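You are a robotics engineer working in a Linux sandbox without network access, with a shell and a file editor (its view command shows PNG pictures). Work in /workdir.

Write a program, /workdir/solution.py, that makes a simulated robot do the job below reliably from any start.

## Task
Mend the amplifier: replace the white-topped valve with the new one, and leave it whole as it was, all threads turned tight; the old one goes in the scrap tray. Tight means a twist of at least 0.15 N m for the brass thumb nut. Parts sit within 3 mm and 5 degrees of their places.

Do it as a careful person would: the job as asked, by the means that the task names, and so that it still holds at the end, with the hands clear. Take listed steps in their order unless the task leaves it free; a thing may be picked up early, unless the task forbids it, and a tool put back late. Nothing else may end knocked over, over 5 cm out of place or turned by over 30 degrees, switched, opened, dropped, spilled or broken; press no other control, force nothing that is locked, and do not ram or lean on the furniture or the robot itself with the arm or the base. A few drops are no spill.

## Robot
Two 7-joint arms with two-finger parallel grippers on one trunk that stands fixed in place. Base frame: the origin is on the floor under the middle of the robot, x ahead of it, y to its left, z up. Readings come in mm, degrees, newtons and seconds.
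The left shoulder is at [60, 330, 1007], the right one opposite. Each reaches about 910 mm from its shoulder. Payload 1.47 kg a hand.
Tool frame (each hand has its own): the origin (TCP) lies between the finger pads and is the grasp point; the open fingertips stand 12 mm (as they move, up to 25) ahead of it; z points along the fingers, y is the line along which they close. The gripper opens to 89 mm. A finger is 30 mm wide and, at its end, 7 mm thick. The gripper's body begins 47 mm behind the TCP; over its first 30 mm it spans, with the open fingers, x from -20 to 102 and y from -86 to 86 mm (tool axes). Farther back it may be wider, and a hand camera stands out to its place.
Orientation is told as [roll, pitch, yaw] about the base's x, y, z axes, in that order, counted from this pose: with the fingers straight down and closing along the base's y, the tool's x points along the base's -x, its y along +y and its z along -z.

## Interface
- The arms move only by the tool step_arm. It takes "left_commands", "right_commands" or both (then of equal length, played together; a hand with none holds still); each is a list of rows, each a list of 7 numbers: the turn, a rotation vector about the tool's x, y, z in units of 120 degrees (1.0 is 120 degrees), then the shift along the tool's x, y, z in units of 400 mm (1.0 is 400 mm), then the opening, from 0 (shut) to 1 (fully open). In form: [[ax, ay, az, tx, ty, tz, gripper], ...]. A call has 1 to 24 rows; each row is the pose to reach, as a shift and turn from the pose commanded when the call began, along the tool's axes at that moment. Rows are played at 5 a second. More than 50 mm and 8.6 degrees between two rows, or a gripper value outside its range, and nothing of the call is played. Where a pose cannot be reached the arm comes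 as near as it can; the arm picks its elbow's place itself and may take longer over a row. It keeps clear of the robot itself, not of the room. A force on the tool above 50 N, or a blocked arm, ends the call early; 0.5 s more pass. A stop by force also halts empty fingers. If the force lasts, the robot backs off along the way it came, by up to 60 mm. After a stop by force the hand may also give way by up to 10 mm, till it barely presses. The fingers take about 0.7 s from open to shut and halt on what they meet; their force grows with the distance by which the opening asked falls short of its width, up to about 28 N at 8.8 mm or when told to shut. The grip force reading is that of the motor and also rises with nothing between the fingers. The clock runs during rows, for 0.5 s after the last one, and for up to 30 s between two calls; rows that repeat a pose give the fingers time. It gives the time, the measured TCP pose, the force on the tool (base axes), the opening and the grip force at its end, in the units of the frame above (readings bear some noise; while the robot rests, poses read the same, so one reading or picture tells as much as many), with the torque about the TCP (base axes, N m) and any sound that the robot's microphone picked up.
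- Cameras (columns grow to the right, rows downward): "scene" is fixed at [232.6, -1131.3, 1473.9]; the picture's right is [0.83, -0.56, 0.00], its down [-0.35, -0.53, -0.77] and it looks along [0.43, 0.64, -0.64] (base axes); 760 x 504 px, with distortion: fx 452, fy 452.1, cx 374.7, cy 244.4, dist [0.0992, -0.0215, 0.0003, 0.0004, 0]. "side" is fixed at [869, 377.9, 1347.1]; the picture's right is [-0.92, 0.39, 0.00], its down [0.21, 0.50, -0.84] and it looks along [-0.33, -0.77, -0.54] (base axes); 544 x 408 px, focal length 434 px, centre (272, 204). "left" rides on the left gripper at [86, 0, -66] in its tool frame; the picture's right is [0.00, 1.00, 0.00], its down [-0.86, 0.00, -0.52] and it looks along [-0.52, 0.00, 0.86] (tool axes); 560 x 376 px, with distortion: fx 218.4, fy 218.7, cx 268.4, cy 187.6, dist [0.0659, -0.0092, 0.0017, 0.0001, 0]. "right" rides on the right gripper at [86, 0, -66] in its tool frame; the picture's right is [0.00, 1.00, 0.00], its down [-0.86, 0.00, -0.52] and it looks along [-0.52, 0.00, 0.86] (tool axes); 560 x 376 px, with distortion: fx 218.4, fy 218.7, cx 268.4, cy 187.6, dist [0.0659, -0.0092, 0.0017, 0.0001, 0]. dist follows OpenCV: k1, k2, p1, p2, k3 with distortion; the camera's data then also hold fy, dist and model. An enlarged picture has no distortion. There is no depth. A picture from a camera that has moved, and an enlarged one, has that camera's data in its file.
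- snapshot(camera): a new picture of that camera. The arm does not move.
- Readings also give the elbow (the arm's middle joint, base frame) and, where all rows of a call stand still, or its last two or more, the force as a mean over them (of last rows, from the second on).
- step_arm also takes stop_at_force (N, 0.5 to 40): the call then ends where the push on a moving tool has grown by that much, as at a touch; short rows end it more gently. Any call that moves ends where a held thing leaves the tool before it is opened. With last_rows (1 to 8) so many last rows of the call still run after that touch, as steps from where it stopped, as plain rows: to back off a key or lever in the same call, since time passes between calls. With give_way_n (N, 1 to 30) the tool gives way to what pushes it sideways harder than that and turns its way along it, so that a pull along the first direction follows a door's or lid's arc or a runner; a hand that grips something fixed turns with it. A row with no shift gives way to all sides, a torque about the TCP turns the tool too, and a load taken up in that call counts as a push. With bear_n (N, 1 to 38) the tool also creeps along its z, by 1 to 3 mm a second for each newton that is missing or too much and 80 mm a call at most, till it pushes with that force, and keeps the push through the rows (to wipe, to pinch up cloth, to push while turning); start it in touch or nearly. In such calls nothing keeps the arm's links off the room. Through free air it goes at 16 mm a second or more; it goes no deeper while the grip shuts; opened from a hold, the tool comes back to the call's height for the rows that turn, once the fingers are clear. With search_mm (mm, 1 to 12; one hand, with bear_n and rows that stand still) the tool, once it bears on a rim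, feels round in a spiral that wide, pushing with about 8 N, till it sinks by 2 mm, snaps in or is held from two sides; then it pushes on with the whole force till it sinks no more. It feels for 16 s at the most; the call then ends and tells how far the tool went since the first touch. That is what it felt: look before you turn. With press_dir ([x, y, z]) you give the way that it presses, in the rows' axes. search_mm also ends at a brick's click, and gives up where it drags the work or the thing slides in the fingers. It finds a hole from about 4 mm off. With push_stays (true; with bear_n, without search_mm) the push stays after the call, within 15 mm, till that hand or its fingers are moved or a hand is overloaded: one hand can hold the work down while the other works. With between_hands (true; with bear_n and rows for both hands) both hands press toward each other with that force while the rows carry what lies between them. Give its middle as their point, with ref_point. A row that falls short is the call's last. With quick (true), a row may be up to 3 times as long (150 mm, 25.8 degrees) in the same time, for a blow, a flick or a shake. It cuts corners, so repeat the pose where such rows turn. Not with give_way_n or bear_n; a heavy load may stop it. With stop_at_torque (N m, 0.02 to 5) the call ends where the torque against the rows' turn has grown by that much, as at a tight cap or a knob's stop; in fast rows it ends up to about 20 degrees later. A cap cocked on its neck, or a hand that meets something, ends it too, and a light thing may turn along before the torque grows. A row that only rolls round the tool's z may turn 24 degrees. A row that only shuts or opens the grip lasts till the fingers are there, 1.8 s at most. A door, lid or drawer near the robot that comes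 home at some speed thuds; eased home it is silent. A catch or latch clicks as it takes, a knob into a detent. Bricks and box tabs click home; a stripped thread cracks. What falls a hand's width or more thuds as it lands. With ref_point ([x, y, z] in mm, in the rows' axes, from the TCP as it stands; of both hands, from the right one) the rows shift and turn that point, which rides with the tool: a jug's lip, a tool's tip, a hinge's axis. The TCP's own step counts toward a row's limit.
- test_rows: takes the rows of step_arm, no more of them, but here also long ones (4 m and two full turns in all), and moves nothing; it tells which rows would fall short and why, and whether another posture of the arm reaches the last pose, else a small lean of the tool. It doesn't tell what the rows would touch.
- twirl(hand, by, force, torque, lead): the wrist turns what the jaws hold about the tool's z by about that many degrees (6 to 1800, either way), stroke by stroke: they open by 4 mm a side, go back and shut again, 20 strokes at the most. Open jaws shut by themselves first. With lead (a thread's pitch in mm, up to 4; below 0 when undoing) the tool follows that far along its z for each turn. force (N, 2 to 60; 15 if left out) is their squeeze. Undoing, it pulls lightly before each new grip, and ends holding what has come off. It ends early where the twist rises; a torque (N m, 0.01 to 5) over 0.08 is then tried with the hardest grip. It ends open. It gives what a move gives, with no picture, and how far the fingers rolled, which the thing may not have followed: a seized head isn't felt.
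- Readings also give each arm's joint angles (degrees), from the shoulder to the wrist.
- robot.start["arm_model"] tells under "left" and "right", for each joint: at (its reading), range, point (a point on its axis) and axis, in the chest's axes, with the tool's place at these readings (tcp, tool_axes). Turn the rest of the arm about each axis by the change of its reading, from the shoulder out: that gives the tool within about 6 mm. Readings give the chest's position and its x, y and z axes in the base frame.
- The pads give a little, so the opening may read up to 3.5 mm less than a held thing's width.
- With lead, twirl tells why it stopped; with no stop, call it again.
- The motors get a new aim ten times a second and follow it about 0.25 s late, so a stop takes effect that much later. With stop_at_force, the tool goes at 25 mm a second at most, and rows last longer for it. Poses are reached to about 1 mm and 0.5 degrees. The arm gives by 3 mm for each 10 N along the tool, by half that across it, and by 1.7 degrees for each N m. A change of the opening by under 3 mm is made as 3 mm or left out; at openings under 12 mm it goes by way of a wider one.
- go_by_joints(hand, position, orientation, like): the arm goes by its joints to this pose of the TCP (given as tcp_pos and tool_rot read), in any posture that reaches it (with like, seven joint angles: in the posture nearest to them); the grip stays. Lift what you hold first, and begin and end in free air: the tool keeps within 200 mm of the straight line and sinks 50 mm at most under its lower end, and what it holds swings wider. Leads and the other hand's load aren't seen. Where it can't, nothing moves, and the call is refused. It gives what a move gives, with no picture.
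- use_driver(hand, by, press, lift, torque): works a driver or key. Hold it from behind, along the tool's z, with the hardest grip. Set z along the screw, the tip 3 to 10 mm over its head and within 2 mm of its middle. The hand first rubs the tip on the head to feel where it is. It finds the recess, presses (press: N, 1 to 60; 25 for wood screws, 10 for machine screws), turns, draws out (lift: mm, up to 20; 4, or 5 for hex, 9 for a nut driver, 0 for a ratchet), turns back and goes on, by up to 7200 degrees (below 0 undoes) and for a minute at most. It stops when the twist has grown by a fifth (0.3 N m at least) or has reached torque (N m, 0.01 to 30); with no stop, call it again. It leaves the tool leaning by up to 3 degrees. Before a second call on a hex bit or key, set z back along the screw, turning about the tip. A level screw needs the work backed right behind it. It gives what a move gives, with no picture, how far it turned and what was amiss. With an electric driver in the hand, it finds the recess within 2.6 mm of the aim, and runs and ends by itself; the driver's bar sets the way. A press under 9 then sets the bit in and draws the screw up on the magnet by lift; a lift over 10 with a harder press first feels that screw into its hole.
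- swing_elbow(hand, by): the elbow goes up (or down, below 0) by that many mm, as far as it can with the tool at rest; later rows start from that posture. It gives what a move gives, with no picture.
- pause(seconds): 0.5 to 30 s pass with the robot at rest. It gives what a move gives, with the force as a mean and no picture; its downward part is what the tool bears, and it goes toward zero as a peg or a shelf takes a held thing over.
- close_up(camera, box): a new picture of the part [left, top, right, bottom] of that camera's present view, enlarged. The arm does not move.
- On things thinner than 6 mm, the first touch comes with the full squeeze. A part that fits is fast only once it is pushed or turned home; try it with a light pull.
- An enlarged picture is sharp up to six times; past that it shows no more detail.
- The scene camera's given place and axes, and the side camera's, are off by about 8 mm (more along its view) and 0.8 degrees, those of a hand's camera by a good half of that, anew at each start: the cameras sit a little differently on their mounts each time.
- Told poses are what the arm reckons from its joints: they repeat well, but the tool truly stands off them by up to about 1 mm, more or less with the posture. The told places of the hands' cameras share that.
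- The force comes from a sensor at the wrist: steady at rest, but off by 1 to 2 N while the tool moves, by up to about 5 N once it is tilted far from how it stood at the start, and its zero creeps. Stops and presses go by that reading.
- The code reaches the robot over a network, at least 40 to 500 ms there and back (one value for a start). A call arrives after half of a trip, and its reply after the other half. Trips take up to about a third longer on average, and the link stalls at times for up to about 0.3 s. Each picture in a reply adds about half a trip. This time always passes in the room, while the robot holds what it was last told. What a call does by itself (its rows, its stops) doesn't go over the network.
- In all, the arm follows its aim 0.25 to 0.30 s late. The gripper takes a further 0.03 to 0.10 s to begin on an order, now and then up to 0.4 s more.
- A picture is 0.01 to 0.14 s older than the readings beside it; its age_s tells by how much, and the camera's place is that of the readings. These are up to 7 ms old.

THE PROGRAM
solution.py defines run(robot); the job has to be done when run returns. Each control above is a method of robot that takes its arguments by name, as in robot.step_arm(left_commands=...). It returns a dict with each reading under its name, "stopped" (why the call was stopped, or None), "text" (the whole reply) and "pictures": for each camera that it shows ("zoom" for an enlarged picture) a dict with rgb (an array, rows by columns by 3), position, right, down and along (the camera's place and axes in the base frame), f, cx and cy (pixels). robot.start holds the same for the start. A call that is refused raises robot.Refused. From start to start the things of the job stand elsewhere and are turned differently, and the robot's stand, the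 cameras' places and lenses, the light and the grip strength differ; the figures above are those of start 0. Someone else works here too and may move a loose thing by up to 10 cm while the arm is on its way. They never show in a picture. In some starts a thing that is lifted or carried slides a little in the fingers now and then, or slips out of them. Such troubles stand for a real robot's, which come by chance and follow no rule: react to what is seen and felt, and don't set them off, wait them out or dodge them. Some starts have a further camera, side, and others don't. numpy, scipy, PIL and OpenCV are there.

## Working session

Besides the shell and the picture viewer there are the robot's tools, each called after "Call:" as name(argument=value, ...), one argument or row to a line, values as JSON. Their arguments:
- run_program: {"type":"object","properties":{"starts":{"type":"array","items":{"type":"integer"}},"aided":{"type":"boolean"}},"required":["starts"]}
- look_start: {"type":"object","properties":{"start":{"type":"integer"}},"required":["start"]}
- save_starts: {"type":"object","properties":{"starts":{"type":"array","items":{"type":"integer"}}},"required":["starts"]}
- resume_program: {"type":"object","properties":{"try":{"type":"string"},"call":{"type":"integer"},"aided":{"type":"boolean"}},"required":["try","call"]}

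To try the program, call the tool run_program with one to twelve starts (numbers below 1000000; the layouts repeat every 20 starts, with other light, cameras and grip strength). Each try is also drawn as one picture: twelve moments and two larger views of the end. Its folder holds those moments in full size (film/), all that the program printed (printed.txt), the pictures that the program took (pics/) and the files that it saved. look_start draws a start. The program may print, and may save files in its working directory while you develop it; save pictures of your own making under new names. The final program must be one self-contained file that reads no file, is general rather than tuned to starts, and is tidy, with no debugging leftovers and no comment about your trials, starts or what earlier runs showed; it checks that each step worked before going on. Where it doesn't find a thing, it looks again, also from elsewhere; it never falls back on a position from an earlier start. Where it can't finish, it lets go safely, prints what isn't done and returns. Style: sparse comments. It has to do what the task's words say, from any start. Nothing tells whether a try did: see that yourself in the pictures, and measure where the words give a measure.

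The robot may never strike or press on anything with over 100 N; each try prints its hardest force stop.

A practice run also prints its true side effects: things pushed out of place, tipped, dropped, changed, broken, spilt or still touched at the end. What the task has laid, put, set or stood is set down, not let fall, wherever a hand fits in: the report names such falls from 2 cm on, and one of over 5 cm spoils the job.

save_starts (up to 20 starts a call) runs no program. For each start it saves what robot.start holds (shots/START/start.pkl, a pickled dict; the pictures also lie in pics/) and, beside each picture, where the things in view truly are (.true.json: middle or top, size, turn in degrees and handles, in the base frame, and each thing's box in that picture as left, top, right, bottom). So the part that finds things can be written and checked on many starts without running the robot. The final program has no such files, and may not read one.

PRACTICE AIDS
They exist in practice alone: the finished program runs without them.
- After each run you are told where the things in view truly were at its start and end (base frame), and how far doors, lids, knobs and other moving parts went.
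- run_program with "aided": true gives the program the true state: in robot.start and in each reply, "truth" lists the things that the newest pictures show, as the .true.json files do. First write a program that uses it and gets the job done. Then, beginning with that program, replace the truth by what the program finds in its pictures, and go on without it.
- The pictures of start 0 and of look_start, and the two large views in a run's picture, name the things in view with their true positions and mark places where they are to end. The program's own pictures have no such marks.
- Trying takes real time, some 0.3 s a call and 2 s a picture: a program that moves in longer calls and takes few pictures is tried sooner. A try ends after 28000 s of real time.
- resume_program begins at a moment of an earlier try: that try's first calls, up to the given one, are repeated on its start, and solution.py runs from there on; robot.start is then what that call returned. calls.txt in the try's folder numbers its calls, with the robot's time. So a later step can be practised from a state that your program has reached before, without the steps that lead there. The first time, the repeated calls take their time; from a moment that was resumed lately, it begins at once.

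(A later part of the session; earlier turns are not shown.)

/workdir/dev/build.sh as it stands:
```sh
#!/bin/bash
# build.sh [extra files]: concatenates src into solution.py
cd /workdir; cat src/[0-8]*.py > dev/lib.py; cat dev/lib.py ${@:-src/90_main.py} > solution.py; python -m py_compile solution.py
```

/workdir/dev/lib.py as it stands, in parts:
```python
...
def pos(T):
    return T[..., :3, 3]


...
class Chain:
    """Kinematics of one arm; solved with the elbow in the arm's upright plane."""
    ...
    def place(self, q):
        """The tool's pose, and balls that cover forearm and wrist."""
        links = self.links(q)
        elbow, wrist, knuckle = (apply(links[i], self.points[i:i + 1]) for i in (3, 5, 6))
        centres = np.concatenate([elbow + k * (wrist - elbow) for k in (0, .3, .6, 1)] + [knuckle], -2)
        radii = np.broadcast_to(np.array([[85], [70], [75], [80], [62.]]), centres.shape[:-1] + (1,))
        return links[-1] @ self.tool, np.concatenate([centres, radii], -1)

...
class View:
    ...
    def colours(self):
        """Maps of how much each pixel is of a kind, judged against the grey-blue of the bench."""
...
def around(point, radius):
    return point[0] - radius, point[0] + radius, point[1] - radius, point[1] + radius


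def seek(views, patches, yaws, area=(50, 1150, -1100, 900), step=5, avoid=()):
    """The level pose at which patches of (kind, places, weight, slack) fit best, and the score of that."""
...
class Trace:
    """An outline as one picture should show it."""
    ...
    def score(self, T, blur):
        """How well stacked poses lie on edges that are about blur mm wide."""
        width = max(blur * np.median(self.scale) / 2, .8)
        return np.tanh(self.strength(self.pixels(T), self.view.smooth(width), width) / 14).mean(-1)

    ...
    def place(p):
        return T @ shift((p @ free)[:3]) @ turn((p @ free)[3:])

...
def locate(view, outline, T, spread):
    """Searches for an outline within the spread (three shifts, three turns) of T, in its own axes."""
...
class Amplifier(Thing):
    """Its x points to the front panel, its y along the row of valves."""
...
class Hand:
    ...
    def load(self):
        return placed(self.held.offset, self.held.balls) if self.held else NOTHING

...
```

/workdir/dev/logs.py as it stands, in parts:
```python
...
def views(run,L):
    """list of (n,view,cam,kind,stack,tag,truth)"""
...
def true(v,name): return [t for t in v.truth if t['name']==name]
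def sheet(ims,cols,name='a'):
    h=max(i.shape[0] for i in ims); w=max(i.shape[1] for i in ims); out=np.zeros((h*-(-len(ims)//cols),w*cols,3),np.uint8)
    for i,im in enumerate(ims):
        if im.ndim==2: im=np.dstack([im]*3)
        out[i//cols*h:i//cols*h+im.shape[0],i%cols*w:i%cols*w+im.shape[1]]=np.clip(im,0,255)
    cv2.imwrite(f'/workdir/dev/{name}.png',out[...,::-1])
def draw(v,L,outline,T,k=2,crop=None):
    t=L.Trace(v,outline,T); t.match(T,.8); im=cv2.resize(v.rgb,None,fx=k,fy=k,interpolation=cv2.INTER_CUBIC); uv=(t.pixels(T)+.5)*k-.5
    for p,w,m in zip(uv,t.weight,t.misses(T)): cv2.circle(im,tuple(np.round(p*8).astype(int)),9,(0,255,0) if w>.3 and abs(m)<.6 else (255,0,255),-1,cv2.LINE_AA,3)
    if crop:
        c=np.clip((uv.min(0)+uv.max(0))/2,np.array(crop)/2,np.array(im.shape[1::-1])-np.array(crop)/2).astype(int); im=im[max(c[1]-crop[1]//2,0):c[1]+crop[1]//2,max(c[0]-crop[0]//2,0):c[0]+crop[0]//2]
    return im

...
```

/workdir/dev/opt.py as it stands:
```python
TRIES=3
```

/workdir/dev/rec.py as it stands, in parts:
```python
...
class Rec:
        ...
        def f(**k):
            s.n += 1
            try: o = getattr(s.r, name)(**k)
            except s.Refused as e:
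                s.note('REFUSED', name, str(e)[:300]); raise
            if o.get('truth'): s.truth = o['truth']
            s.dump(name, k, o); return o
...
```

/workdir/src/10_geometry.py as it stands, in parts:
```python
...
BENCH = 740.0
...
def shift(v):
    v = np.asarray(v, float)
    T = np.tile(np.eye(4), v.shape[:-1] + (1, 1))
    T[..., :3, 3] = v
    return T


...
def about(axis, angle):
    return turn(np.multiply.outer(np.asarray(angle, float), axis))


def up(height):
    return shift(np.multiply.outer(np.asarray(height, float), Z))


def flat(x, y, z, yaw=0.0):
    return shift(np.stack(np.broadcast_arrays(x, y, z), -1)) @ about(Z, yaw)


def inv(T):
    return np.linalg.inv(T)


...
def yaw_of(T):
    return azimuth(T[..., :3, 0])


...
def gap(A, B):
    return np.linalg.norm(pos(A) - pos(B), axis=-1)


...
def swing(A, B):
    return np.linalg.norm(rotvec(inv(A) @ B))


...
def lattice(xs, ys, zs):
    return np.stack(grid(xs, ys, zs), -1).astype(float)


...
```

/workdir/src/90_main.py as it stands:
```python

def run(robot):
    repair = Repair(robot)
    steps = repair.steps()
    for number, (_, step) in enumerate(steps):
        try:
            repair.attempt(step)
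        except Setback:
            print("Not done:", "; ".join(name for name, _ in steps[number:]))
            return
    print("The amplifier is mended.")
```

View /workdir/runs/013_start4/film.png

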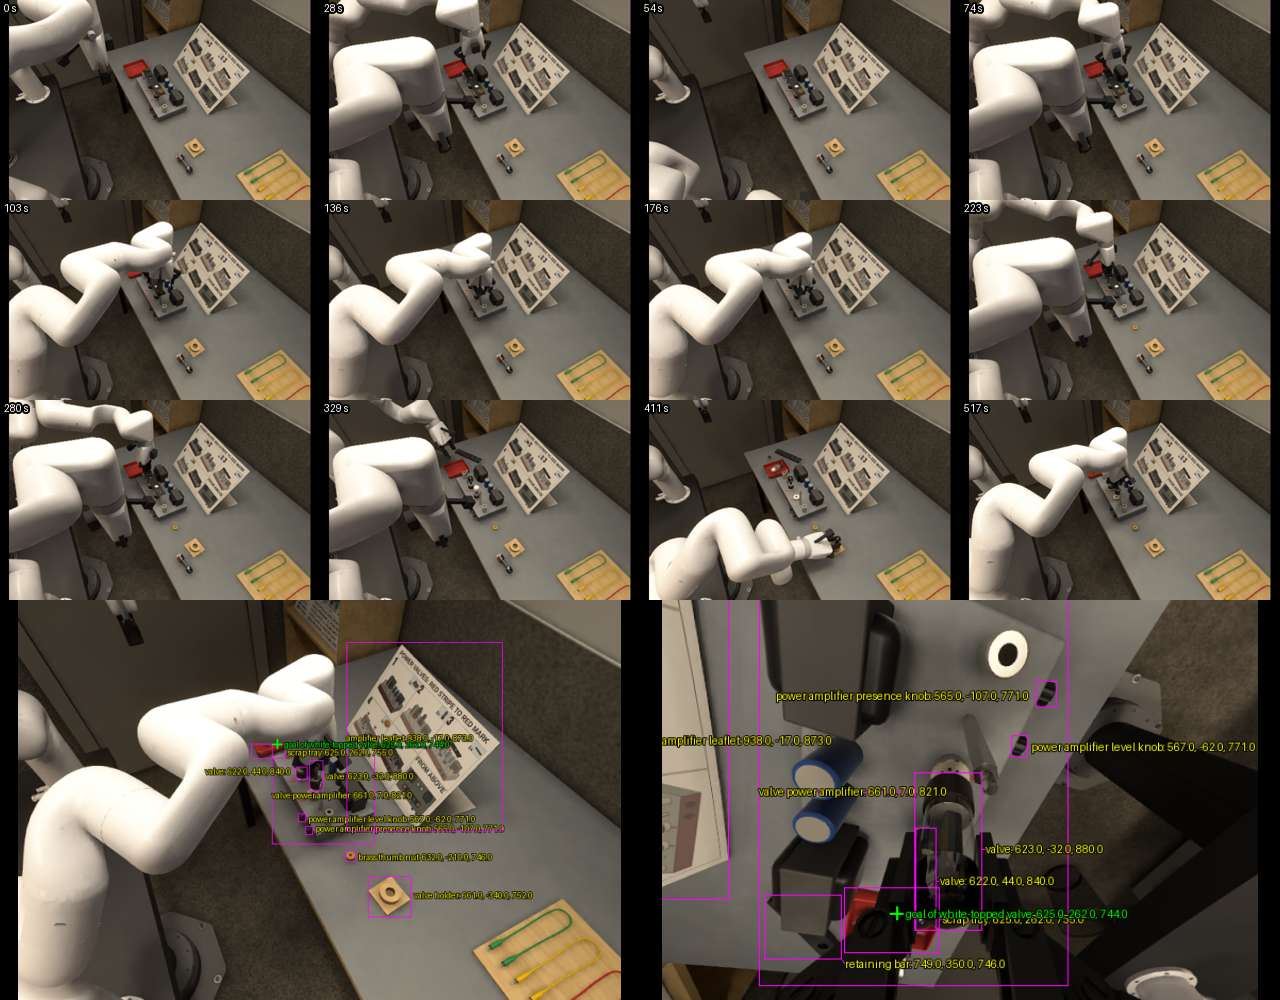

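```bash
cd /workdir; cat > dev/t_path.py <<'E'
import sys; sys.path.insert(0,'/workdir/dev')
import lib as L, logs, numpy as np, glob
np.set_printoptions(precision=1,suppress=True,linewidth=200)
for run in sys.argv[1:]:
    R=logs.load(run,False); start=R[0][3]; last={}
    for n,name,k,o,st,tag in R:
        if name=='go_by_joints':
            h=k['hand']; q0=np.array(last[h+'_joint angles']); q1=np.array(o[h+'_joint angles']); like=np.array(k['like'])
            if o['stopped'] or abs(q1-like).max()>6:
                print(run,n,h,o['stopped'],'\n from',q0,'\n like',like,'\n got ',q1,'share',np.round((q1-q0)/(like-q0),2), 'dt',o['clock']-last['clock'])
                if o['stopped']:
                    ch=L.Chain(start['arm_model'][h],np.array(start['chest position']))
                    print(L.pos(ch.place(np.linspace(q0,like,9))[0])); print(o['text'][:600])
        if 'clock' in o: last=o
E
python dev/t_path.py 013_start4 013_start0 013_start3 013_start14 013_start11 013_start7 | cut -c1-220 | head -120
```

```text
013_start4 17 right None 
 from [-46.1 -14.9  -0.6 131.1  -3.6  59.7 111.3] 
 like [-49.9  -6.7  -0.  122.9   4.2  60.3  24.6] 
 got  [-42.6  -6.5  -7.  122.5   3.4  60.5  25. ] share [ -0.9   1.  -10.7   1.    0.9   1.3   1. ] dt 3.1000000000000014
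013_start4 84 right stopped (right hand): the force on the tool passed its limit at 76 N (the readings are from after the stop); the commanded pose is now the measured one 
 from [  -5.8   36.1   46.4   72.3  -25.5   81.8 -131.7] 
 like [11.9 31.9  0.  99.8  0.  48.3 56.9] 
 got  [  2.9  30.3  23.6  87.3 -11.1  64.  -33.6] share [0.5 1.4 0.5 0.6 0.6 0.5 0.5] dt 2.8000000000000114
[[ 618.7  -74.7  996.5]
 [ 619.6  -78.1  965.9]
 [ 620.6  -85.6  936.8]
 [ 621.7  -97.1  909.5]
 [ 623.1 -112.5  884.4]
 [ 624.8 -131.6  861.9]
 [ 626.7 -154.3  842. ]
 [ 628.5 -180.5  825.2]
 [ 630.  -209.9  811.5]]
clock: 189.0
left_tcp_pos: [349.5, 329.5, 1147.6]
left_tool_rot: [-0.2, 0.0, 179.8]
left_contact_force: [-0.8, 0.3, 0.0]
left_wrist_torque: [-0.04, -0.11, 0.0]
left_opening: 88.7
left_grip_force: 0.1
left_joint angles: [0.3, -33.5, 0.0, 117.3, -0.2, 96.2, 0.1]
left_elbow: [-58.0, 331.0, 1280.1]
right_tcp_pos: [622.9, -103.5, 914.4]
right_tool_rot: [-0.8, 1.8, -118.1]
right_contact_force: [-0.5, -2.8, 4.6]
right_wrist_torque: [-0.02, 0.1, 0.04]
right_opening: 22.8
right_grip_force: 27.7
right_joint angles: [2.9, 30.3, 23.6, 87.3, -11.1, 64.0, -33.6]
right_elbow: [247.9, -299.1, 1235.9]
chest po
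013_start0 153 right None 
 from [ 19.3  22.2  -0.8 116.8 -31.   29.1  74.7] 
 like [  12.2    8.9    0.   106.5   17.3   69.5 -146.7] 
 got  [   6.3    9.1    6.3  106.5   16.6   69.3 -146.2] share [1.8 1.  8.9 1.  1.  1.  1. ] dt 6.899999999999977
013_start3 149 right None 
 from [ 59.8  21.   -0.1 114.  -73.   49.2 -59. ] 
 like [-27.1   3.2   0.  119.5  37.6  48.3 -85.2] 
 got  [-20.6   3.1  -6.7 119.6  38.4  48.4 -85.9] share [  0.9   1.  -66.    1.    1.    0.8   1. ] dt 3.1000000000000227
013_start14 50 left None 
 from [ 32.1  43.5 -46.1  60.1  29.8  87.  131.8] 
 like [-18.9  -0.3   0.  132.3   0.   47.9  26.1] 
 got  [-12.4  -0.3  -6.4 132.3  -0.3  47.9  26.6] share [0.9 1.  0.9 1.  1.  1.  1. ] dt 2.8999999999999915
013_start14 97 left stopped (left hand): the held thing left the tool; the commanded pose is now the measured one 
 from [ 15.   13.  -29.1 103.4   6.9  65.7 134.2] 
 like [-25.1  21.4  -0.  116.5   0.   42.1  19.9] 
 got  [ 15.1  13.  -29.1 103.5   6.8  65.7 134.2] share [-0.  0.  0.  0.  0. -0. -0.] dt 0.5999999999999943
[[577.  434.8 962. ]
 [574.9 452.9 942. ]
 [571.3 470.2 922. ]
 [566.5 486.6 902.2]
 [560.6 502.  882.8]
 [553.8 516.1 863.8]
 [546.3 528.8 845.5]
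 [538.2 540.2 828. ]
 [529.9 550.1 811.5]]
clock: 210.1
left_tcp_pos: [577.0, 434.3, 961.6]
left_tool_rot: [-0.2, 0.3, -29.6]
left_contact_force: [-0.2, -0.4, 0.0]
left_wrist_torque: [0.06, -0.03, 0.0]
left_opening: 0.0
left_grip_force: 22.6
left_joint angles: [15.1, 13.0, -29.1, 103.5, 6.8, 65.7, 134.2]
left_elbow: [173.0, 325.9, 1282.1]
right_tcp_pos: [350.0, -330.2, 1146.9]
right_tool_rot: [-0.2, 0.1, 179.9]
right_contact_force: [-0.1, 0.0, -0.8]
right_wrist_torque: [0.0, -0.01, -0.01]
right_opening: 88.9
right_grip_force: 0.0
right_joint angles: [0.0, -33.7, -0.1, 117.6, 0.1, 96.0, 0.0]
right_elbow: [-59.1, -330.1, 1280.0]
chest po
```

```bash
cd /workdir; head -30 runs/013_start4/trace.txt | cut -c1-200; echo; head -24 runs/013_start11/trace.txt | cut -c1-200; cat dev/t_cal.py; cat dev/t_seek.py
```

```text
0 0 start r  [380.6 -94.0 1157.7] [-0.1 0.0 -0.2] F [0.0 0.0 0.0] T [0.0 0.0 0.0] o 88.7  
# ===== find the amplifier
1 10 go_by r travel<park<use<survey [350.2 -330.2 1147.2] [0.1 0.0 179.8] F [-0.3 -0.3 0.0] T [0.04 -0.04 0.01] o 88.7  
2 11 step_ l set_jaws<calibrate<use<survey [329.5 212.6 1138.9] [0.0 -0.1 0.0] F [0.0 0.1 0.1] T [-0.02 0.0 0.0] o 88.7  
3 14 go_by l travel<face<calibrate<use<survey [620.5 -4.9 980.5] [-4.8 1.5 39.6] F [0.1 0.0 -0.5] T [-0.01 0.02 0.01] o 88.7  
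5 17 go_by l travel<face<calibrate<use<survey [645.8 -4.2 984.7] [-3.4 11.7 120.0] F [0.2 -0.3 0.1] T [0.04 0.01 0.01] o 88.7  
7 20 go_by l travel<face<calibrate<use<survey [655.9 13.6 984.5] [3.5 11.2 -177.4] F [0.2 0.0 0.1] T [0.0 0.0 -0.01] o 88.7  
9 22 go_by l travel<face<calibrate<use<survey [642.2 35.9 982.1] [5.1 1.5 -97.1] F [0.1 -0.2 0.0] T [0.02 0.0 -0.01] o 88.7  
# SETBACK the amplifier was not recognised
11 27 step_ l set_jaws<recover [642.0 35.6 981.0] [5.0 1.6 -97.2] F [0.1 0.1 -0.1] T [-0.03 0.0 -0.02] o 88.7  
12 28 step_ l glide<recover [638.8 34.6 1010.9] [5.0 1.6 -97.2] F [0.1 0.2 -0.4] T [-0.04 -0.01 -0.02] o 88.7  
13 35 go_by l travel<park<use<survey [349.3 330.2 1146.8] [-0.2 0.0 -180.0] F [-0.2 -0.2 -0.3] T [0.03 -0.03 0.0] o 88.7  
14 36 step_ r set_jaws<calibrate<use<survey [350.4 -329.9 1147.2] [0.1 0.0 179.9] F [-0.7 0.3 -0.1] T [-0.04 -0.11 0.0] o 88.7  
15 40 go_by r travel<face<calibrate<use<survey [333.5 -636.3 981.5] [-4.9 1.4 23.6] F [-0.1 0.2 -0.3] T [-0.03 -0.02 0.01] o 88.7  
17 43 go_by r travel<face<calibrate<use<survey [361.2 -667.0 981.7] [-4.9 1.5 103.8] F [-0.3 -0.3 0.2] T [0.03 -0.05 0.01] o 88.7  
19 46 go_by r travel<face<calibrate<use<survey [396.1 -631.0 981.8] [5.0 1.7 166.6] F [0.0 0.0 0.3] T [0.0 0.0 0.02] o 88.7  
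21 49 go_by r travel<face<calibrate<use<survey [366.6 -603.6 981.5] [4.7 1.7 -113.4] F [-0.3 -0.1 0.2] T [0.01 -0.06 0.02] o 88.7  
# SETBACK the amplifier was not recognised
23 53 step_ r set_jaws<recover [366.5 -603.4 981.2] [4.7 1.6 -113.5] F [-0.5 0.0 0.0] T [0.0 -0.08 0.02] o 88.7  
24 54 step_ r glide<recover [363.4 -602.8 1011.0] [5.0 1.6 -113.5] F [-0.4 0.3 0.0] T [-0.03 -0.07 0.0] o 88.7  
25 60 go_by r travel<park<use<survey [350.0 -329.7 1147.5] [-0.1 0.0 179.9] F [-0.3 0.1 0.0] T [-0.02 -0.05 0.01] o 88.7  
26 62 step_ l set_jaws<calibrate<use<survey [350.0 329.8 1146.9] [-0.2 0.0 -180.0] F [-0.1 -0.1 -0.1] T [0.02 -0.02 -0.01] o 88.7  
27 65 go_by l travel<face<calibrate<use<survey [620.3 -5.5 980.4] [-4.8 1.5 39.5] F [-0.3 -0.1 0.2] T [0.01 -0.03 0.0] o 88.7  
29 68 go_by l travel<face<calibrate<use<survey [646.3 -4.1 984.6] [-3.3 11.4 119.9] F [0.2 -0.3 0.0] T [0.05 0.01 0.01] o 88.7  
31 71 go_by l travel<face<calibrate<use<survey [655.9 13.0 983.9] [3.4 11.5 -177.4] F [0.2 0.0 0.1] T [-0.01 0.01 -0.01] o 88.7  
33 74 go_by l travel<face<calibrate<use<survey [643.0 35.4 981.5] [5.1 1.6 -97.1] F [0.1 0.2 -0.1] T [-0.03 -0.01 -0.01] o 88.7  
# cal left [ 2.28  4.48 -7.28] [-0.2  0.1 -0.1] err [0.9 0.1 0. ] yaw -91.8/-92.0 tilt 0.0/0 4.5s
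# ===== take off the first nut
# strokes right lean 0 (np.float64(60.0), np.float64(352.0)) 0.4s
35 80 go_by l travel<park<use<take<unscrew [349.8 329.7 1147.6] [-0.1 0.0 179.8] F [0.0 0.0 -0.1] T [-0.01 -0.01 -0.01] o 88.7  

0 0 start r  [388.6 -50.7 1189.3] [0.0 0.0 -0.1] F [0.0 0.0 0.0] T [0.0 0.0 0.0] o 88.9  
# ===== find the amplifier
1 9 go_by r travel<park<use<survey [349.6 -330.1 1147.4] [-0.2 0.1 179.9] F [0.3 0.2 0.0] T [-0.03 0.05 0.0] o 88.9  
2 10 step_ l set_jaws<calibrate<use<survey [321.3 223.7 1137.1] [-0.1 0.1 -0.1] F [-0.1 0.0 0.0] T [0.01 -0.02 0.0] o 88.9  
3 12 go_by l travel<face<calibrate<use<survey [650.9 37.9 980.1] [-4.9 1.6 44.0] F [-0.1 0.1 -0.3] T [-0.01 -0.03 0.0] o 88.9  
5 15 go_by l travel<face<calibrate<use<survey [676.9 40.9 985.1] [-3.5 11.4 124.4] F [-0.3 0.0 0.1] T [0.01 -0.05 0.0] o 88.9  
7 18 go_by l travel<face<calibrate<use<survey [685.7 58.6 984.1] [3.4 11.5 -173.1] F [-0.1 0.0 -0.1] T [0.01 -0.02 0.0] o 88.9  
9 20 go_by l travel<face<calibrate<use<survey [670.2 80.1 981.6] [5.2 1.6 -92.7] F [-0.2 0.0 0.0] T [0.0 -0.04 -0.01] o 88.9  
# SETBACK the amplifier was not recognised
11 26 step_ l set_jaws<recover [670.2 79.9 981.6] [5.2 1.6 -92.8] F [-0.1 0.1 0.0] T [-0.02 -0.02 0.0] o 88.9  
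12 27 step_ l glide<recover [667.4 79.3 1010.4] [5.2 1.6 -92.9] F [-0.2 0.1 -0.2] T [-0.01 -0.03 -0.01] o 88.9  
13 31 step_ l set_jaws<calibrate<use<survey [667.4 79.4 1010.9] [5.2 1.6 -92.9] F [-0.2 -0.1 0.1] T [0.01 -0.04 -0.01] o 88.9  
14 37 go_by l travel<face<calibrate<use<survey [574.6 -9.2 981.5] [-4.7 1.5 37.3] F [-0.3 -0.1 -0.1] T [0.03 -0.04 0.0] o 88.9  
16 40 go_by l travel<face<calibrate<use<survey [608.4 -31.4 981.9] [-5.0 1.5 117.3] F [0.0 0.0 0.1] T [0.01 0.0 0.0] o 88.9  
18 42 go_by l travel<face<calibrate<use<survey [634.2 11.5 981.8] [5.1 1.7 -179.7] F [-0.1 0.0 0.1] T [0.02 -0.03 0.01] o 88.9  
20 45 go_by l travel<face<calibrate<use<survey [599.0 30.4 981.2] [4.9 1.6 -99.6] F [-0.1 0.1 0.1] T [-0.01 -0.02 0.0] o 88.9  
# cal left [ 2.53  4.19 -7.78] [-0.19  0.12  0.02] err [-0.2  0.2  0. ] yaw -48.3/-48.0 tilt 0.0/0 4.6s
# ===== take off the first nut
# strokes left lean 20 (np.float64(52.0), np.float64(168.0)) 0.2s
22 53 go_by l travel<take<unscrew [700.8 5.9 962.2] [-0.1 20.0 93.5] F [-0.4 0.2 0.0] T [-0.02 -0.07 0.02] o 88.9  
23 54 step_ l set_jaws<take<unscrew [700.8 5.9 962.5] [-0.1 20.0 93.6] F [-0.4 0.2 0.0] T [-0.02 -0.07 0.02] o 33.5  
# fit first nut reach 7 sup 0.99 moved [-0.6  0.4  0. ] err [-1.1  0.7 -0.5] yaw 3.7/-48.0 tilt 0.0/0 0.1s
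25 55 step_ l glide<take<unscrew [700.3 4.6 957.9] [-0.2 20.0 93.6] F [-0.4 0.0 0.3] T [0.01 -0.07 0.02] o 33.5  
26 58 step_ l glide<take<unscrew [701.3 -9.7 920.7] [-0.1 20.0 93.6] F [-0.3 0.0 0.1] T [0.01 -0.05 0.01] o 33.5 {'_force': 6} 
import sys,time; sys.path.insert(0,'dev')
from logs import *; import lib as L; from lib import *
np.set_printoptions(precision=1,suppress=True,linewidth=170)
ims=[]
for run in ['011_start%d'%s for s in (0,2,5,14)]:
    V=[v for v in views(run,L) if v.tag=='cal' and v.kind!='zoom']
    t=true(V[0],'valve power amplifier')[0]; A=flat(*t['centre'][:2],BENCH,t['yaw']-90); amp=Amplifier('a')
    for v in V[:1]:
        x,y,_=pos(A)
        T,s=seek([v],amp.patches,yaw_of(A)+np.arange(-12,13,2),(x-200,x+200,y-200,y+200),3); D=inv(A)@T
        T2=scan(v,amp.outline,T,14,(-4,-2,0,2,4),(-6,0,6)); D2=inv(A)@T2
        print(run,pos(D),yaw_of(D),s,pos(D2),yaw_of(D2))
        ims.append(draw(v,L,amp.outline,T2,1.5))
sheet(ims,2)
import sys,json,time; sys.path.insert(0,'dev')
from logs import *; import lib as L; from lib import *
np.set_printoptions(precision=0,suppress=True,linewidth=170)
lay=pickle.load(open('dev/layouts.pkl','rb'))
ims=[]
for s in range(20):
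    V=start_views(s,L)
    if len(sys.argv)>1: V=[v for v in V if v.cam!='side']
    t0=time.time()
    t=true(V[0],'valve power amplifier')[0]
    A,sa=seek(V,AMP_PATCHES,np.arange(90,271,4.))
    box=[(*pos(A)[:2],yaw_of(A),85,150,10,900)]
    Tr,st=seek(V,TRAY_PATCHES,np.arange(0,180,10.),avoid=box)
    H,sh=seek(V,HOLDER_PATCHES,np.arange(0,90,15.),avoid=box)
    N,sn=seek(V,VALVE_PATCHES,np.arange(0,360,15.),avoid=box)
    Lf,sl=seek(V,LEAFLET_PATCHES,np.arange(100,261,4.),step=8,avoid=box)
    tt=true(V[0],'amplifier leaflet')
    e=lambda T,p:'%4.0f'%np.linalg.norm(pos(T)[:2]-p[:2]) if p is not None else '   ?'
    print('%2d amp'%s,e(A,np.array(t['centre'])),'%3.0f %.2f'%(wrap(yaw_of(A)-t['yaw']+90),sa),'| tray',e(Tr,lay[s]['tray']),'%.2f'%st,'| holder',e(H,lay[s]['holder']),'%.2f'%sh,'| valve',e(N,lay[s]['new']),'%.2f'%sn,'| leaf',pos(Lf)[:2],'%.0f %.2f'%(yaw_of(Lf),sl),tt and (tt[0]['centre'][:2],tt[0]['yaw']),'%.1fs'%(time.time()-t0))
    if s in(0,5):
        for v in V[:3]:
            ims.append(cv2.resize(np.dstack([v.colours['wood']*255,v.colours['bench']*160+v.colours['paper']*255,v.colours['paper']*255+(1-v.clear)*150.]),(560,376)))
            for p in v.pixels(apply(Lf@up(-740),LEAFLET_PATCHES[0][1]))*560/v.size[0]: cv2.circle(ims[-1],tuple(p.astype(int).tolist()),3,(255,0,0),-1)
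sheet(ims,3)
```

```bash
cd /workdir; cat > dev/t_cal.py <<'E'
import sys,time; sys.path.insert(0,'dev')
from logs import *; import lib as L; from lib import *
np.set_printoptions(precision=1,suppress=True,linewidth=170)
ims=[]
for run in sys.argv[1:]:
    V=[v for v in views(run,L) if 'calibrate' in v.stack][:4]
    t=true(V[0],'valve power amplifier')[0]; A=flat(*t['centre'][:2],BENCH,t['yaw']-90); amp=Amplifier('a')
    S=[v for v in views(run,L) if v.n==0]
    T0,s0=seek(S,amp.patches,amp.turns); print(run,'start seek',pos(inv(A)@T0),yaw_of(inv(A)@T0),'%.2f'%s0)
    T,s=seek(V,amp.patches,amp.turns,around(pos(T0),200),3); D=inv(A)@T
    print('  rough',pos(D),'%.1f %.2f'%(yaw_of(D),s))
    for v in V:
        fits = [locate(v, amp.outline, up(z) @ T, (20, 20, 0, 0, 0, 7)) for z in (-5, 5)]
        print('   ',[(pos(inv(A)@f[0]),round(yaw_of(inv(A)@f[0]),1),round(f[1],2)) for f in fits])
    ims.append(draw(V[1],L,amp.outline,T,1))
    ims.append(np.dstack([V[1].colours['brass']*255,V[1].colours['red']*255,V[1].colours['blue']*255]))
sheet(ims,2)
E
dev/build.sh dev/rec.py dev/main.py dev/opt.py; python dev/t_cal.py 013_start4 013_start11 012_start4
```

```text
013_start4 start seek [10.9  2.4  0. ] -2.0000000000000173 0.78
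  rough [-1.8 -5.1  0. ] 10.0 0.68
    [(array([ 3.6,  1.2, -5. ]), np.float64(2.2), np.float64(0.42)), (array([ 8.7, -2.6,  5. ]), np.float64(3.2), np.float64(0.26))]
    [(array([ 2.8, -2.8, -5. ]), np.float64(4.0), np.float64(0.34)), (array([ 1.8, -5.2,  5. ]), np.float64(4.6), np.float64(0.26))]
    [(array([-11.5,  -2.7,  -5. ]), np.float64(3.0), np.float64(0.32)), (array([ 21. , -16.9,   5. ]), np.float64(13.0), np.float64(0.32))]
    [(array([ 4.2,  0.1, -5. ]), np.float64(4.2), np.float64(0.21)), (array([ 6.9, -7.2,  5. ]), np.float64(2.2), np.float64(0.16))]
013_start11 start seek [11.9 16.2  0. ] -6.000000000000018 0.71
  rough [-1.8  7.   0. ] -14.0 0.69
    [(array([-22.4,  11. ,  -5. ]), np.float64(-11.2), np.float64(0.27)), (array([20.3, 15.6,  5. ]), np.float64(-7.2), np.float64(0.23))]
    [(array([-19.6,   7.8,  -5. ]), np.float64(-7.9), np.float64(0.3)), (array([ 8. , -0.6,  5. ]), np.float64(-13.1), np.float64(0.18))]
    [(array([-23.,   5.,  -5.]), np.float64(-8.8), np.float64(0.4)), (array([-21.7,  -0.9,   5. ]), np.float64(-6.4), np.float64(0.28))]
    [(array([21. ,  3.7, -5. ]), np.float64(-9.8), np.float64(0.33)), (array([20.4,  6.6,  5. ]), np.float64(-11.2), np.float64(0.27))]
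012_start4 start seek [10.9  2.4  0. ] -2.0000000000000173 0.78
  rough [ -4.4 -17.2   0. ] 6.0 0.66
    [(array([-0.3,  2.4, -5. ]), np.float64(0.5), np.float64(0.43)), (array([ 9.1, -2.7,  5. ]), np.float64(3.3), np.float64(0.25))]
    [(array([-5.6, -0.6, -5. ]), np.float64(0.3), np.float64(0.44)), (array([-8.1, -3.1,  5. ]), np.float64(0.3), np.float64(0.29))]
    [(array([-3.8, -3.1, -5. ]), np.float64(-0.1), np.float64(0.42)), (array([-7.2,  4.6,  5. ]), np.float64(-0.8), np.float64(0.25))]
    [(array([ 1.7, -1. , -5. ]), np.float64(-0.2), np.float64(0.36)), (array([  5.4, -10.9,   5. ]), np.float64(-0.4), np.float64(0.21))]
```

View /workdir/dev/a.png

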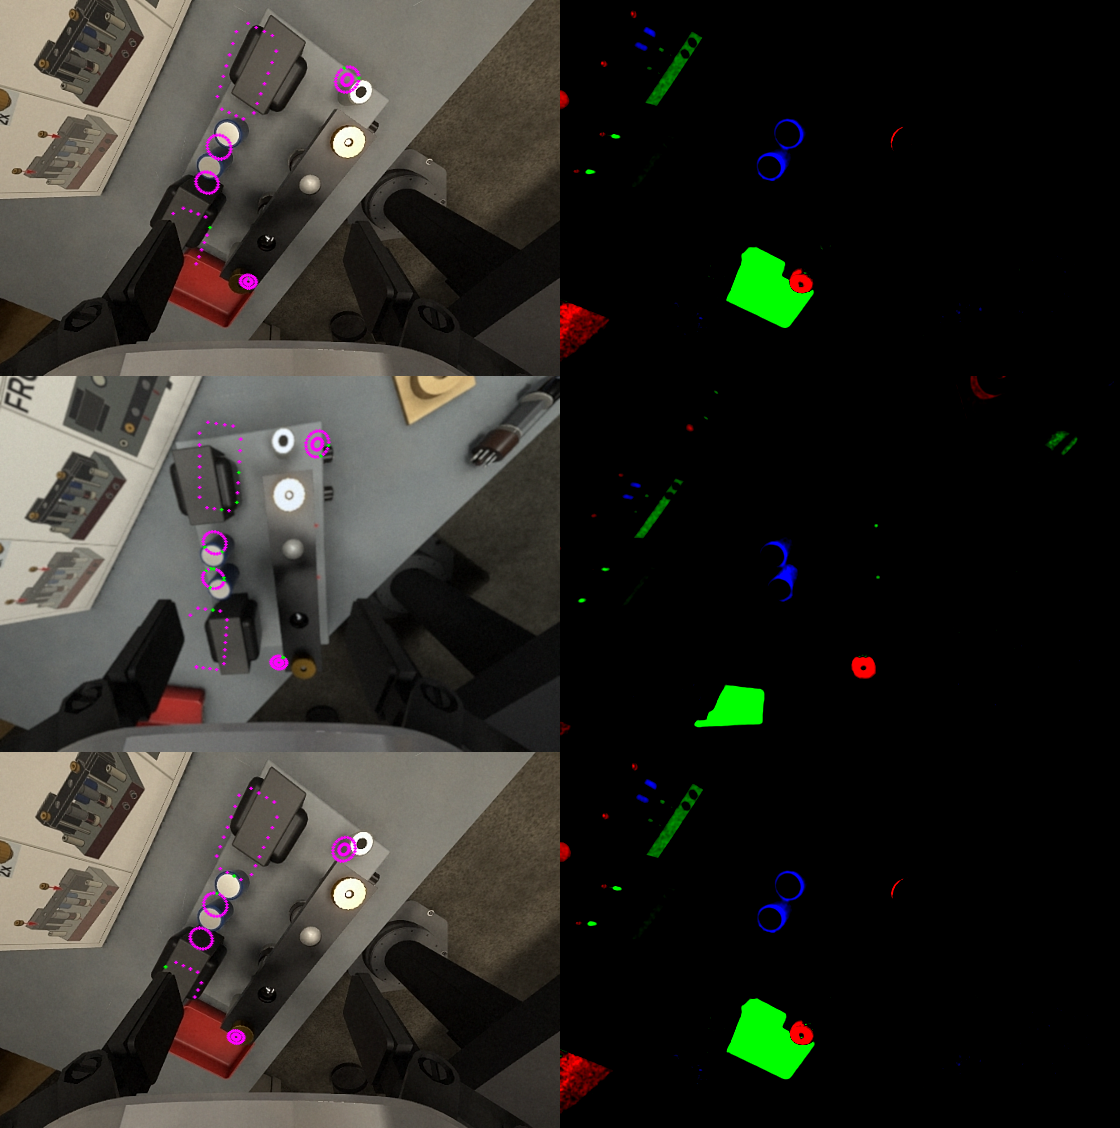

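```bash
cd /workdir; cat > dev/t_cal2.py <<'E'
import sys,time,glob; sys.path.insert(0,'dev')
from logs import *; import lib as L; from lib import *
np.set_printoptions(precision=1,suppress=True,linewidth=170)
amp=Amplifier('a'); rng=np.random.default_rng(0)
def joint(V,T,outline,reach,step,blur,zs):
    shifts=lattice(*[np.arange(-reach,reach+1,step)]*2,zs); best=[]
    for yaw in np.arange(-18,19,2.):
        base=T@about(Z,yaw); poses=shift(shifts)@base
        s=sum(Trace(v,outline,base).score(poses,blur) for v in V)/len(V)
        best+= [(s[i],poses[i]) for i in np.argsort(-s)[:30]]
    best.sort(key=lambda b:-b[0]); other=[b[0] for b in best if gap(b[1],best[0][1])>18 or swing(b[1],best[0][1])>7]
    return best[0][1],best[0][0],other[0]
for d in sorted(glob.glob('runs/01[123]_*')):
    run=d[5:]; A=None
    allv=views(run,L); V=[v for v in allv if ('calibrate' in v.stack or v.tag=='cal') and v.kind!='zoom']
    for i in range(0,len(V)-3,4):
        W=V[i:i+4]; t=[x for v in allv for x in true(v,'valve power amplifier')][0]; A=flat(*t['centre'][:2],BENCH,t['yaw']-90)
        T=A@flat(*rng.uniform(-30,30,2),0,rng.uniform(-12,12)); out=''
        for blur,step in((4,4),(6,5)):
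            t0=time.time(); P,s,s2=joint(W,T,amp.outline,40,step,blur,[0]); D=inv(A)@P
            out+='| %-18s %5.1f %.2f/%.2f %.1fs'%(pos(D),yaw_of(D),s,s2,time.time()-t0)
        print('%-12s'%run,W[0].cam[0],'%3d'%W[0].n,out)
E
python dev/t_cal2.py
```

```text
011_start0   r   3 | [ 2.4 -2.6  0. ]     1.0 0.56/0.43 3.0s| [0.9 0.2 0. ]        1.0 0.62/0.48 2.2s
011_start1   r   3 | [ 1.5 -0.8  0. ]    -0.1 0.61/0.42 2.8s| [1.3 0.7 0. ]       -0.1 0.67/0.50 2.0s
011_start10  r   3 | [-1.6 -0.6  0. ]     3.0 0.47/0.36 2.8s| [ 2.5 -0.7  0. ]     1.0 0.58/0.40 2.1s
011_start15  r   4 | [-0.2  7.1  0. ]     0.1 0.48/0.36 2.8s| [0.1 5.7 0. ]        0.1 0.53/0.42 2.1s
011_start2   r   3 | [1.6 3.1 0. ]       -0.5 0.50/0.37 2.8s| [0.9 5.2 0. ]        1.5 0.57/0.43 2.2s
011_start5   r   4 | [-0.5 -5.2  0. ]     3.0 0.45/0.39 3.0s| [ 0.6 -2.6  0. ]     3.0 0.54/0.45 2.2s
011_start9   r   4 | [2.5 2.1 0. ]       -1.3 0.54/0.40 3.7s| [1.6 1.7 0. ]        0.7 0.58/0.42 2.4s
012_start3   r   4 | [-1.9 -0.7  0. ]     1.5 0.65/0.43 2.5s| [-2.   1.3  0. ]    -0.5 0.67/0.49 1.8s
012_start3   l 124 | [-5.5  0.4  0. ]    -0.1 0.77/0.43 2.5s| [-3.3 -2.5  0. ]    -0.1 0.80/0.48 2.3s
012_start3   l 135 | [-2.5 -2.5  0. ]     1.6 0.88/0.62 2.1s| [-0.6 -0.4  0. ]     1.6 0.91/0.69 1.4s
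012_start3   l 144 | [-5.1  0.5  0. ]    -0.8 0.88/0.66 1.9s| [-3.9 -2.5  0. ]     1.2 0.91/0.70 1.4s
012_start4   l   4 | [-2.7  1.   0. ]    -0.6 0.53/0.37 2.7s| [-1.7  1.   0. ]    -0.6 0.63/0.46 2.0s
012_start4   r  14 | [-0.2  3.4  0. ]     0.4 0.75/0.43 2.7s| [-0.2  3.4  0. ]     0.4 0.77/0.48 1.8s
013_start0   r   4 | [ 0.6 -2.4  0. ]    -0.3 0.59/0.42 2.6s| [2.1 0.9 0. ]       -0.3 0.64/0.50 1.9s
013_start11  l   4 | [-0.6  1.3  0. ]    -0.6 0.56/0.37 2.8s| [1.6 0.7 0. ]       -0.6 0.62/0.45 1.8s
013_start11  l  15 | [-0.1 -0.6  0. ]    -1.0 0.53/0.41 1.9s| [4.8 0.4 0. ]       -1.0 0.59/0.49 1.5s
013_start11  r 179 | [1.5 1.5 0. ]       -1.1 0.68/0.46 2.1s| [-2.7 -0.1  0. ]    -1.1 0.72/0.53 1.7s
013_start14  l   4 | [-1.8  2.5  0. ]    -0.6 0.55/0.38 2.2s| [-1.9  1.1  0. ]    -0.6 0.60/0.43 1.6s
013_start3   r   4 | [-2.9 -0.6  0. ]     0.8 0.61/0.41 2.4s| [-0.9 -0.5  0. ]     0.8 0.67/0.47 1.7s
013_start3   l 119 | [-3.  -1.2  0. ]    -0.8 0.77/0.46 2.3s| [-3.  -2.2  0. ]     1.2 0.77/0.52 1.7s
013_start4   l   4 | [ 1.7 -1.8  0. ]     0.2 0.50/0.36 2.1s| [-1.4  2.1  0. ]     0.2 0.59/0.44 1.6s
numpy/_core/fromnumeric.py:3860: RuntimeWarning: Mean of empty slice.
  return _methods._mean(a, axis=axis, dtype=dtype,
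numpy/_core/_methods.py:144: RuntimeWarning: invalid value encountered in scalar divide
  ret = ret.dtype.type(ret / rcount)
Traceback (most recent call last):
  File "/workdir/dev/t_cal2.py", line 20, in <module>
    t0=time.time(); P,s,s2=joint(W,T,amp.outline,40,step,blur,[0]); D=inv(A)@P
                           ~~~~~^^^^^^^^^^^^^^^^^^^^^^^^^^^^^^^^^^
  File "/workdir/dev/t_cal2.py", line 9, in joint
    s=sum(Trace(v,outline,base).score(poses,blur) for v in V)/len(V)
      ~~~^^^^^^^^^^^^^^^^^^^^^^^^^^^^^^^^^^^^^^^^^^^^^^^^^^^^
  File "/workdir/dev/t_cal2.py", line 9, in <genexpr>
    s=sum(Trace(v,outline,base).score(poses,blur) for v in V)/len(V)
          ~~~~~~~~~~~~~~~~~~~~~~~~~~~^^^^^^^^^^^^
  File "/workdir/dev/lib.py", line 430, in score
    return np.tanh(self.strength(self.pixels(T), self.view.smooth(width), width) / 14).mean(-1)
                                                 ~~~~~~~~~~~~~~~~^^^^^^^
  File "/workdir/dev/lib.py", line 312, in smooth
    self.blurred = {width: cv2.GaussianBlur(self.rgb.astype(np.float32), (0, 0), width)}
                           ~~~~~~~~~~~~~~~~^^^^^^^^^^^^^^^^^^^^^^^^^^^^^^^^^^^^^^^^^^^^
cv2.error: OpenCV(4.12.0) /io/opencv/modules/imgproc/src/smooth.dispatch.cpp:293: error: (-215:Assertion failed) ksize.width > 0 && ksize.width % 2 == 1 && ksize.height > 0 && ksize.height % 2 == 1 in function 'createGaussianKernels'
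```

```bash
cd /workdir; awk '/stripe/{f=1} f' runs/013_start4/trace.txt | sed -E 's/ T \[[^]]*\]//' | grep -v "travel" | cut -c1-250 | head -50
```

```text
# fit new valve reach 7 sup 0.92 moved [ 2.  -2.1  0. ] err [ 0.2 -2.6 -0.2] yaw 85.3/-30.0 tilt 0.3/0 0.1s
# stripe -115.34382112935842 -30.070438319240793 err [ 0.2 -2.6 -0.2] yaw 85.3/-30.0 tilt 0.3/0
# route new valve 1.7 ('right', 'lean 0', array([-0.,  0., 33.]), 'goal', array([621., -28., 840.]), 'tilt 0') 0.3s
# route new valve 1.7 ('right', 'lean 0', array([-0.,  0., 33.]), 'goal', array([621., -28., 840.]), 'tilt 0') 0.2s
211 434 step_ r set_jaws<take<fetch<plug_in [662.2 -343.3 877.5] [-0.3 -0.2 168.0] F [0.4 -0.7 -0.2] o 42.5  
# fit new valve reach 7 sup 0.93 moved [-1.4  0.7  0. ] err [-1.1 -1.9 -0.2] yaw -30.1/-30.0 tilt 0.2/0 0.1s
213 435 step_ r glide<take<fetch<plug_in [660.6 -342.3 872.1] [-0.3 -0.2 168.0] F [0.7 -0.5 -0.3] o 42.5  
214 437 step_ r glide<take<fetch<plug_in [661.3 -342.0 832.3] [-0.3 -0.2 168.0] F [0.3 -0.7 -0.3] o 42.5 {'_force': 6} 
215 439 step_ r set_jaws<take<fetch<plug_in [661.4 -341.9 832.5] [0.0 -0.3 168.0] F [0.6 -0.5 -0.2] o 28.6  
216 440 step_ r lift<fetch<plug_in [660.9 -342.2 877.3] [0.0 -0.2 168.0] F [0.3 -0.6 -0.7] o 28.6  
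# fit socket reach 7 sup 0.78 moved [-1.4 -1.3  0. ]  0.1s
# fit held new valve sup 0.65 moved [-1.8  0.1 -0. ] [ 0.  -1.1  0. ] err [-1.   3.5  2.5] y -> err [-1.6  5.2  2.5] yaw -91.8/-95.0 tilt 1.1/1
# held new valve err [-1.3  4.5  2. ] yaw -91.8/-95.0 tilt 0.1/1
221 449 step_ r glide<seat<plug_in [619.9 -30.5 895.6] [0.1 0.9 106.3] F [0.3 -0.5 -1.0] o 28.6  
222 450 step_ r seat<plug_in [619.9 -30.7 895.6] [0.1 0.9 106.3] F [0.3 -0.5 -0.8] o 28.6  
223 451 step_ r glide<seat<plug_in [620.1 -30.7 887.8] [0.1 0.9 106.3] F [0.5 -0.7 0.0] o 28.6 {'_force': 4} stopped in row 4 (right hand): force
224 468 step_ r seat<plug_in [617.8 -29.9 887.5] [-0.1 1.2 106.6] F [0.9 -0.8 5.3] o 28.6 {'bear_n': 6, 'rch_mm': 3} the right tool went since the first touch: [-2.7, 0.4, -0.4]
# SETBACK the new valve did not go into its place
225 470 step_ r glide<recover [617.1 -29.8 915.5] [-0.1 1.2 106.1] F [0.5 -0.4 -0.9] o 28.6  
# route new valve 0.8 ('right', 'lean 1', array([-1.,  2., 33.]), 'goal', array([619., -29., 840.]), 'tilt 0') 0.0s
# fit socket reach 7 sup 0.46 moved [ 0.1 -0.4  0. ]  0.1s
# fit held new valve sup 0.65 moved [ 1.7 -0.1  0. ] [ 0.  0. -0.] err [-1.9  5.6  1.8] y -> err [-1.3  4.   1.8] yaw -92.0/-96.0 tilt 0.3/6
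# held new valve err [-1.3  4.   1.8] yaw -92.0/-96.0 tilt 0.3/6
228 472 step_ r glide<seat<plug_in [619.5 -28.6 896.2] [0.3 0.8 106.1] F [0.2 -0.8 -0.7] o 28.6  
229 473 step_ r seat<plug_in [619.4 -28.6 896.3] [0.3 0.8 106.1] F [0.1 -0.9 -0.7] o 28.6  
230 475 step_ r glide<seat<plug_in [619.6 -28.2 887.4] [0.3 0.8 106.1] F [0.0 -0.8 0.0] o 28.6 {'_force': 4} stopped in row 5 (right hand): force
231 492 step_ r seat<plug_in [617.2 -28.7 887.3] [0.0 0.9 105.4] F [0.9 -0.5 4.8] o 28.6 {'bear_n': 6, 'rch_mm': 3} the right tool went since the first touch: [-2.4, -0.3, 0.0]
# SETBACK the new valve did not go into its place
232 493 step_ r glide<recover [616.4 -28.7 915.4] [0.2 0.9 106.1] F [0.7 -0.7 -1.1] o 28.6  
# route new valve 0.7 ('right', 'lean 1', array([-0., -0., 33.]), 'goal', array([620., -29., 840.]), 'tilt 0') 0.0s
# fit socket reach 7 sup 0.45 moved [0.1 0.1 0. ]  0.0s
# fit held new valve sup 0.59 moved [ 0.3 -0.  -0. ] [-0.  1. -0.] err [-1.3  4.9  1.6] y -> err [-1.2  4.6  1.6] yaw -91.5/-95.0 tilt 0.9/8
# held new valve err [-1.2  4.6  1.6] yaw -91.5/-95.0 tilt 0.9/8
235 496 step_ r glide<seat<plug_in [619.7 -29.2 896.6] [-0.1 -0.1 106.7] F [0.4 -0.6 -0.6] o 28.6  
236 497 step_ r seat<plug_in [619.8 -29.2 896.5] [-0.1 -0.1 106.7] F [0.3 -0.5 -0.4] o 28.6  
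237 498 step_ r glide<seat<plug_in [620.0 -28.9 887.5] [-0.2 -0.2 106.5] F [0.1 -0.1 0.0] o 28.6 {'_force': 4} stopped in row 5 (right hand): force
238 516 step_ r seat<plug_in [621.8 -26.5 887.2] [0.4 -0.4 105.2] F [-0.2 1.1 4.7] o 28.6 {'bear_n': 6, 'rch_mm': 3} the right tool went since the first touch: [1.2, 1.9, -0.2]
# SETBACK the new valve did not go into its place
239 517 step_ r glide<recover [622.1 -28.1 915.0] [0.1 -0.3 106.2] F [0.3 -0.6 -1.1] o 28.6  
```

```bash
cd /workdir; grep -B7 -A12 -m1 "SETBACK" runs/013_start0/trace.txt | sed -E 's/ T \[[^]]*\]//' | cut -c1-230; echo; grep -B8 -A9 "SETBACK the fingers missed" runs/013_start11/trace.txt | cut -c1-230
```

```text
105 245 step_ r glide<take<fetch<store [665.8 -379.4 945.5] [-0.1 10.0 -98.7] F [0.4 0.3 -0.2] o 58.4  
106 248 step_ r glide<take<fetch<store [666.1 -373.8 906.7] [0.0 10.0 -98.7] F [0.4 0.8 -0.1] o 58.4 {'_force': 6} 
107 249 step_ r set_jaws<take<fetch<store [666.1 -373.8 906.6] [-0.1 10.0 -98.7] F [0.7 0.9 -0.4] o 38.8  
108 251 step_ r lift<fetch<store [666.4 -373.8 950.9] [-0.1 9.9 -98.7] F [0.0 1.2 -0.5] o 38.8  
109 253 step_ r glide<travel<carry<lay [666.4 -373.9 985.0] [-0.1 9.9 -98.7] F [0.6 0.3 -0.8] o 38.8  
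110 256 go_by r travel<carry<lay<store [686.4 -689.2 848.1] [-0.1 9.8 164.9] F [0.6 0.4 -0.9] o 38.8  
111 257 step_ r glide<travel<carry<lay<store [687.8 -689.7 817.4] [0.0 10.3 164.9] F [0.3 -0.1 0.8] o 38.8  
# SETBACK the right hand did not get where it was sent
112 259 step_ r glide<recover [686.7 -689.0 843.9] [-0.1 9.8 164.9] F [0.5 0.4 -0.7] o 38.8  
# route bar 5.8 ('right', 'lean 10', array([-0.,  4., 17.]), 'goal', array([ 690., -690.,  752.]), 'tilt 0') 0.0s
113 260 step_ r glide<travel<carry<lay<store [686.5 -688.6 812.9] [-0.1 9.8 164.9] F [0.1 0.1 -1.8] o 38.8  
# held bar err [ 0.2  0.4 -0.7] yaw 165.1/165.0 tilt 0.2/1
114 262 step_ r glide<lay<store [686.0 -688.3 784.4] [0.1 10.2 165.0] F [0.1 0.5 -0.6] o 38.8  
115 264 step_ r lay<store [686.5 -688.4 768.3] [0.0 10.1 164.9] F [0.1 0.4 0.4] o 38.8 {'_force': 3} stopped in row 7 (right hand): force
116 265 step_ r set_jaws<let_go<lay<store [686.5 -688.3 768.2] [0.0 10.1 164.9] F [0.2 0.2 -0.3] o 58.4  
117 267 step_ r glide<let_go<lay<store [678.8 -686.8 813.1] [0.1 10.2 164.9] F [0.1 0.2 0.1] o 58.4  
# let go ('bar', 'err [ 0. -1.  0.] yaw 165.0/165.0 tilt 0.0/0')
# ===== put the old valve in the scrap tray
118 269 step_ r glide<travel<face<find<scrap [678.1 -686.8 882.9] [0.1 10.2 164.9] F [0.3 0.6 0.1] o 58.4  
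119 272 go_by r travel<face<find<scrap [591.3 -99.9 969.4] [0.2 31.1 171.6] F [0.5 0.5 -0.4] o 58.4  

40 94 step_ l twist<unscrew [692.1 -23.7 921.7] [0.1 19.2 -150.9] F [-9.3 -4.6 1.5] T [0.03 0.18 -0.01] o 22.9  
41 96 step_ l twist<regrip<unscrew [692.1 -23.8 921.7] [0.1 19.2 -150.9] F [-0.1 -0.4 0.5] T [0.04 -0.01 0.01] o 34.1  
42 100 step_ l twist<regrip<unscrew [706.5 -1.6 921.8] [-1.1 20.0 93.8] F [-0.3 -0.1 0.3] T [0.03 -0.05 0.01] o 34.1  
43 101 step_ l set_jaws<regrip<unscrew [701.8 -3.2 921.0] [-0.4 19.9 93.5] F [-11.1 2.2 1.6] T [0.05 0.12 -0.13] o 23.7  
44 105 step_ l twist<unscrew [692.0 -24.3 920.8] [0.1 19.6 -150.3] F [-14.2 -5.8 1.2] T [-0.05 0.29 0.02] o 22.9  
45 106 step_ l twist<regrip<unscrew [692.0 -24.4 920.8] [0.1 19.6 -150.3] F [-0.2 -0.1 0.4] T [0.01 -0.02 0.0] o 34.1  
46 110 step_ l twist<regrip<unscrew [708.0 0.6 923.3] [-1.0 19.7 93.9] F [-4.7 0.2 1.2] T [0.04 0.07 -0.08] o 34.8  
47 111 step_ l set_jaws<regrip<unscrew [710.1 3.0 926.4] [-1.3 19.7 93.5] F [-2.0 2.0 4.0] T [0.06 0.01 -0.02] o 0.0  
# SETBACK the fingers missed the first nut
48 113 step_ l set_jaws<recover [710.2 3.0 926.4] [-1.2 19.7 93.6] F [-0.2 -0.2 0.2] T [0.05 -0.04 0.01] o 34.1  
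49 114 step_ l glide<recover [708.1 11.4 952.5] [-1.1 19.6 94.1] F [-0.3 -0.2 -0.1] T [0.03 -0.06 0.0] o 34.1  
# strokes left lean 20 (np.float64(52.0), np.float64(168.0)) 0.3s
50 115 step_ l glide<travel<take<unscrew [700.2 5.7 963.8] [0.1 19.8 93.5] F [-0.3 -0.1 0.3] T [0.05 -0.05 0.01] o 34.1  
51 116 step_ l set_jaws<take<unscrew [700.4 5.8 963.9] [0.1 19.8 93.5] F [-0.2 -0.2 0.3] T [0.05 -0.04 0.0] o 34.1  
# fit first nut reach 7 sup 0.94 moved [ 0.2 -0.4  0. ] err [-0.9  0.3  0.1] yaw 3.7/-53.0 tilt 0.0/0 0.0s
53 117 step_ l glide<take<unscrew [700.3 3.2 958.7] [0.0 19.8 93.5] F [-0.2 -0.2 0.4] T [0.05 -0.05 0.01] o 34.1  
54 120 step_ l glide<take<unscrew [701.5 -9.6 922.3] [0.1 19.8 93.5] F [0.0 -0.2 0.2] T [0.05 -0.02 0.0] o 34.1 {'_force': 6} 
55 121 step_ l set_jaws<take<unscrew [702.3 -9.5 922.3] [0.0 19.8 93.5] F [2.5 -0.6 0.3] T [0.04 -0.05 0.02] o 23.9  
```

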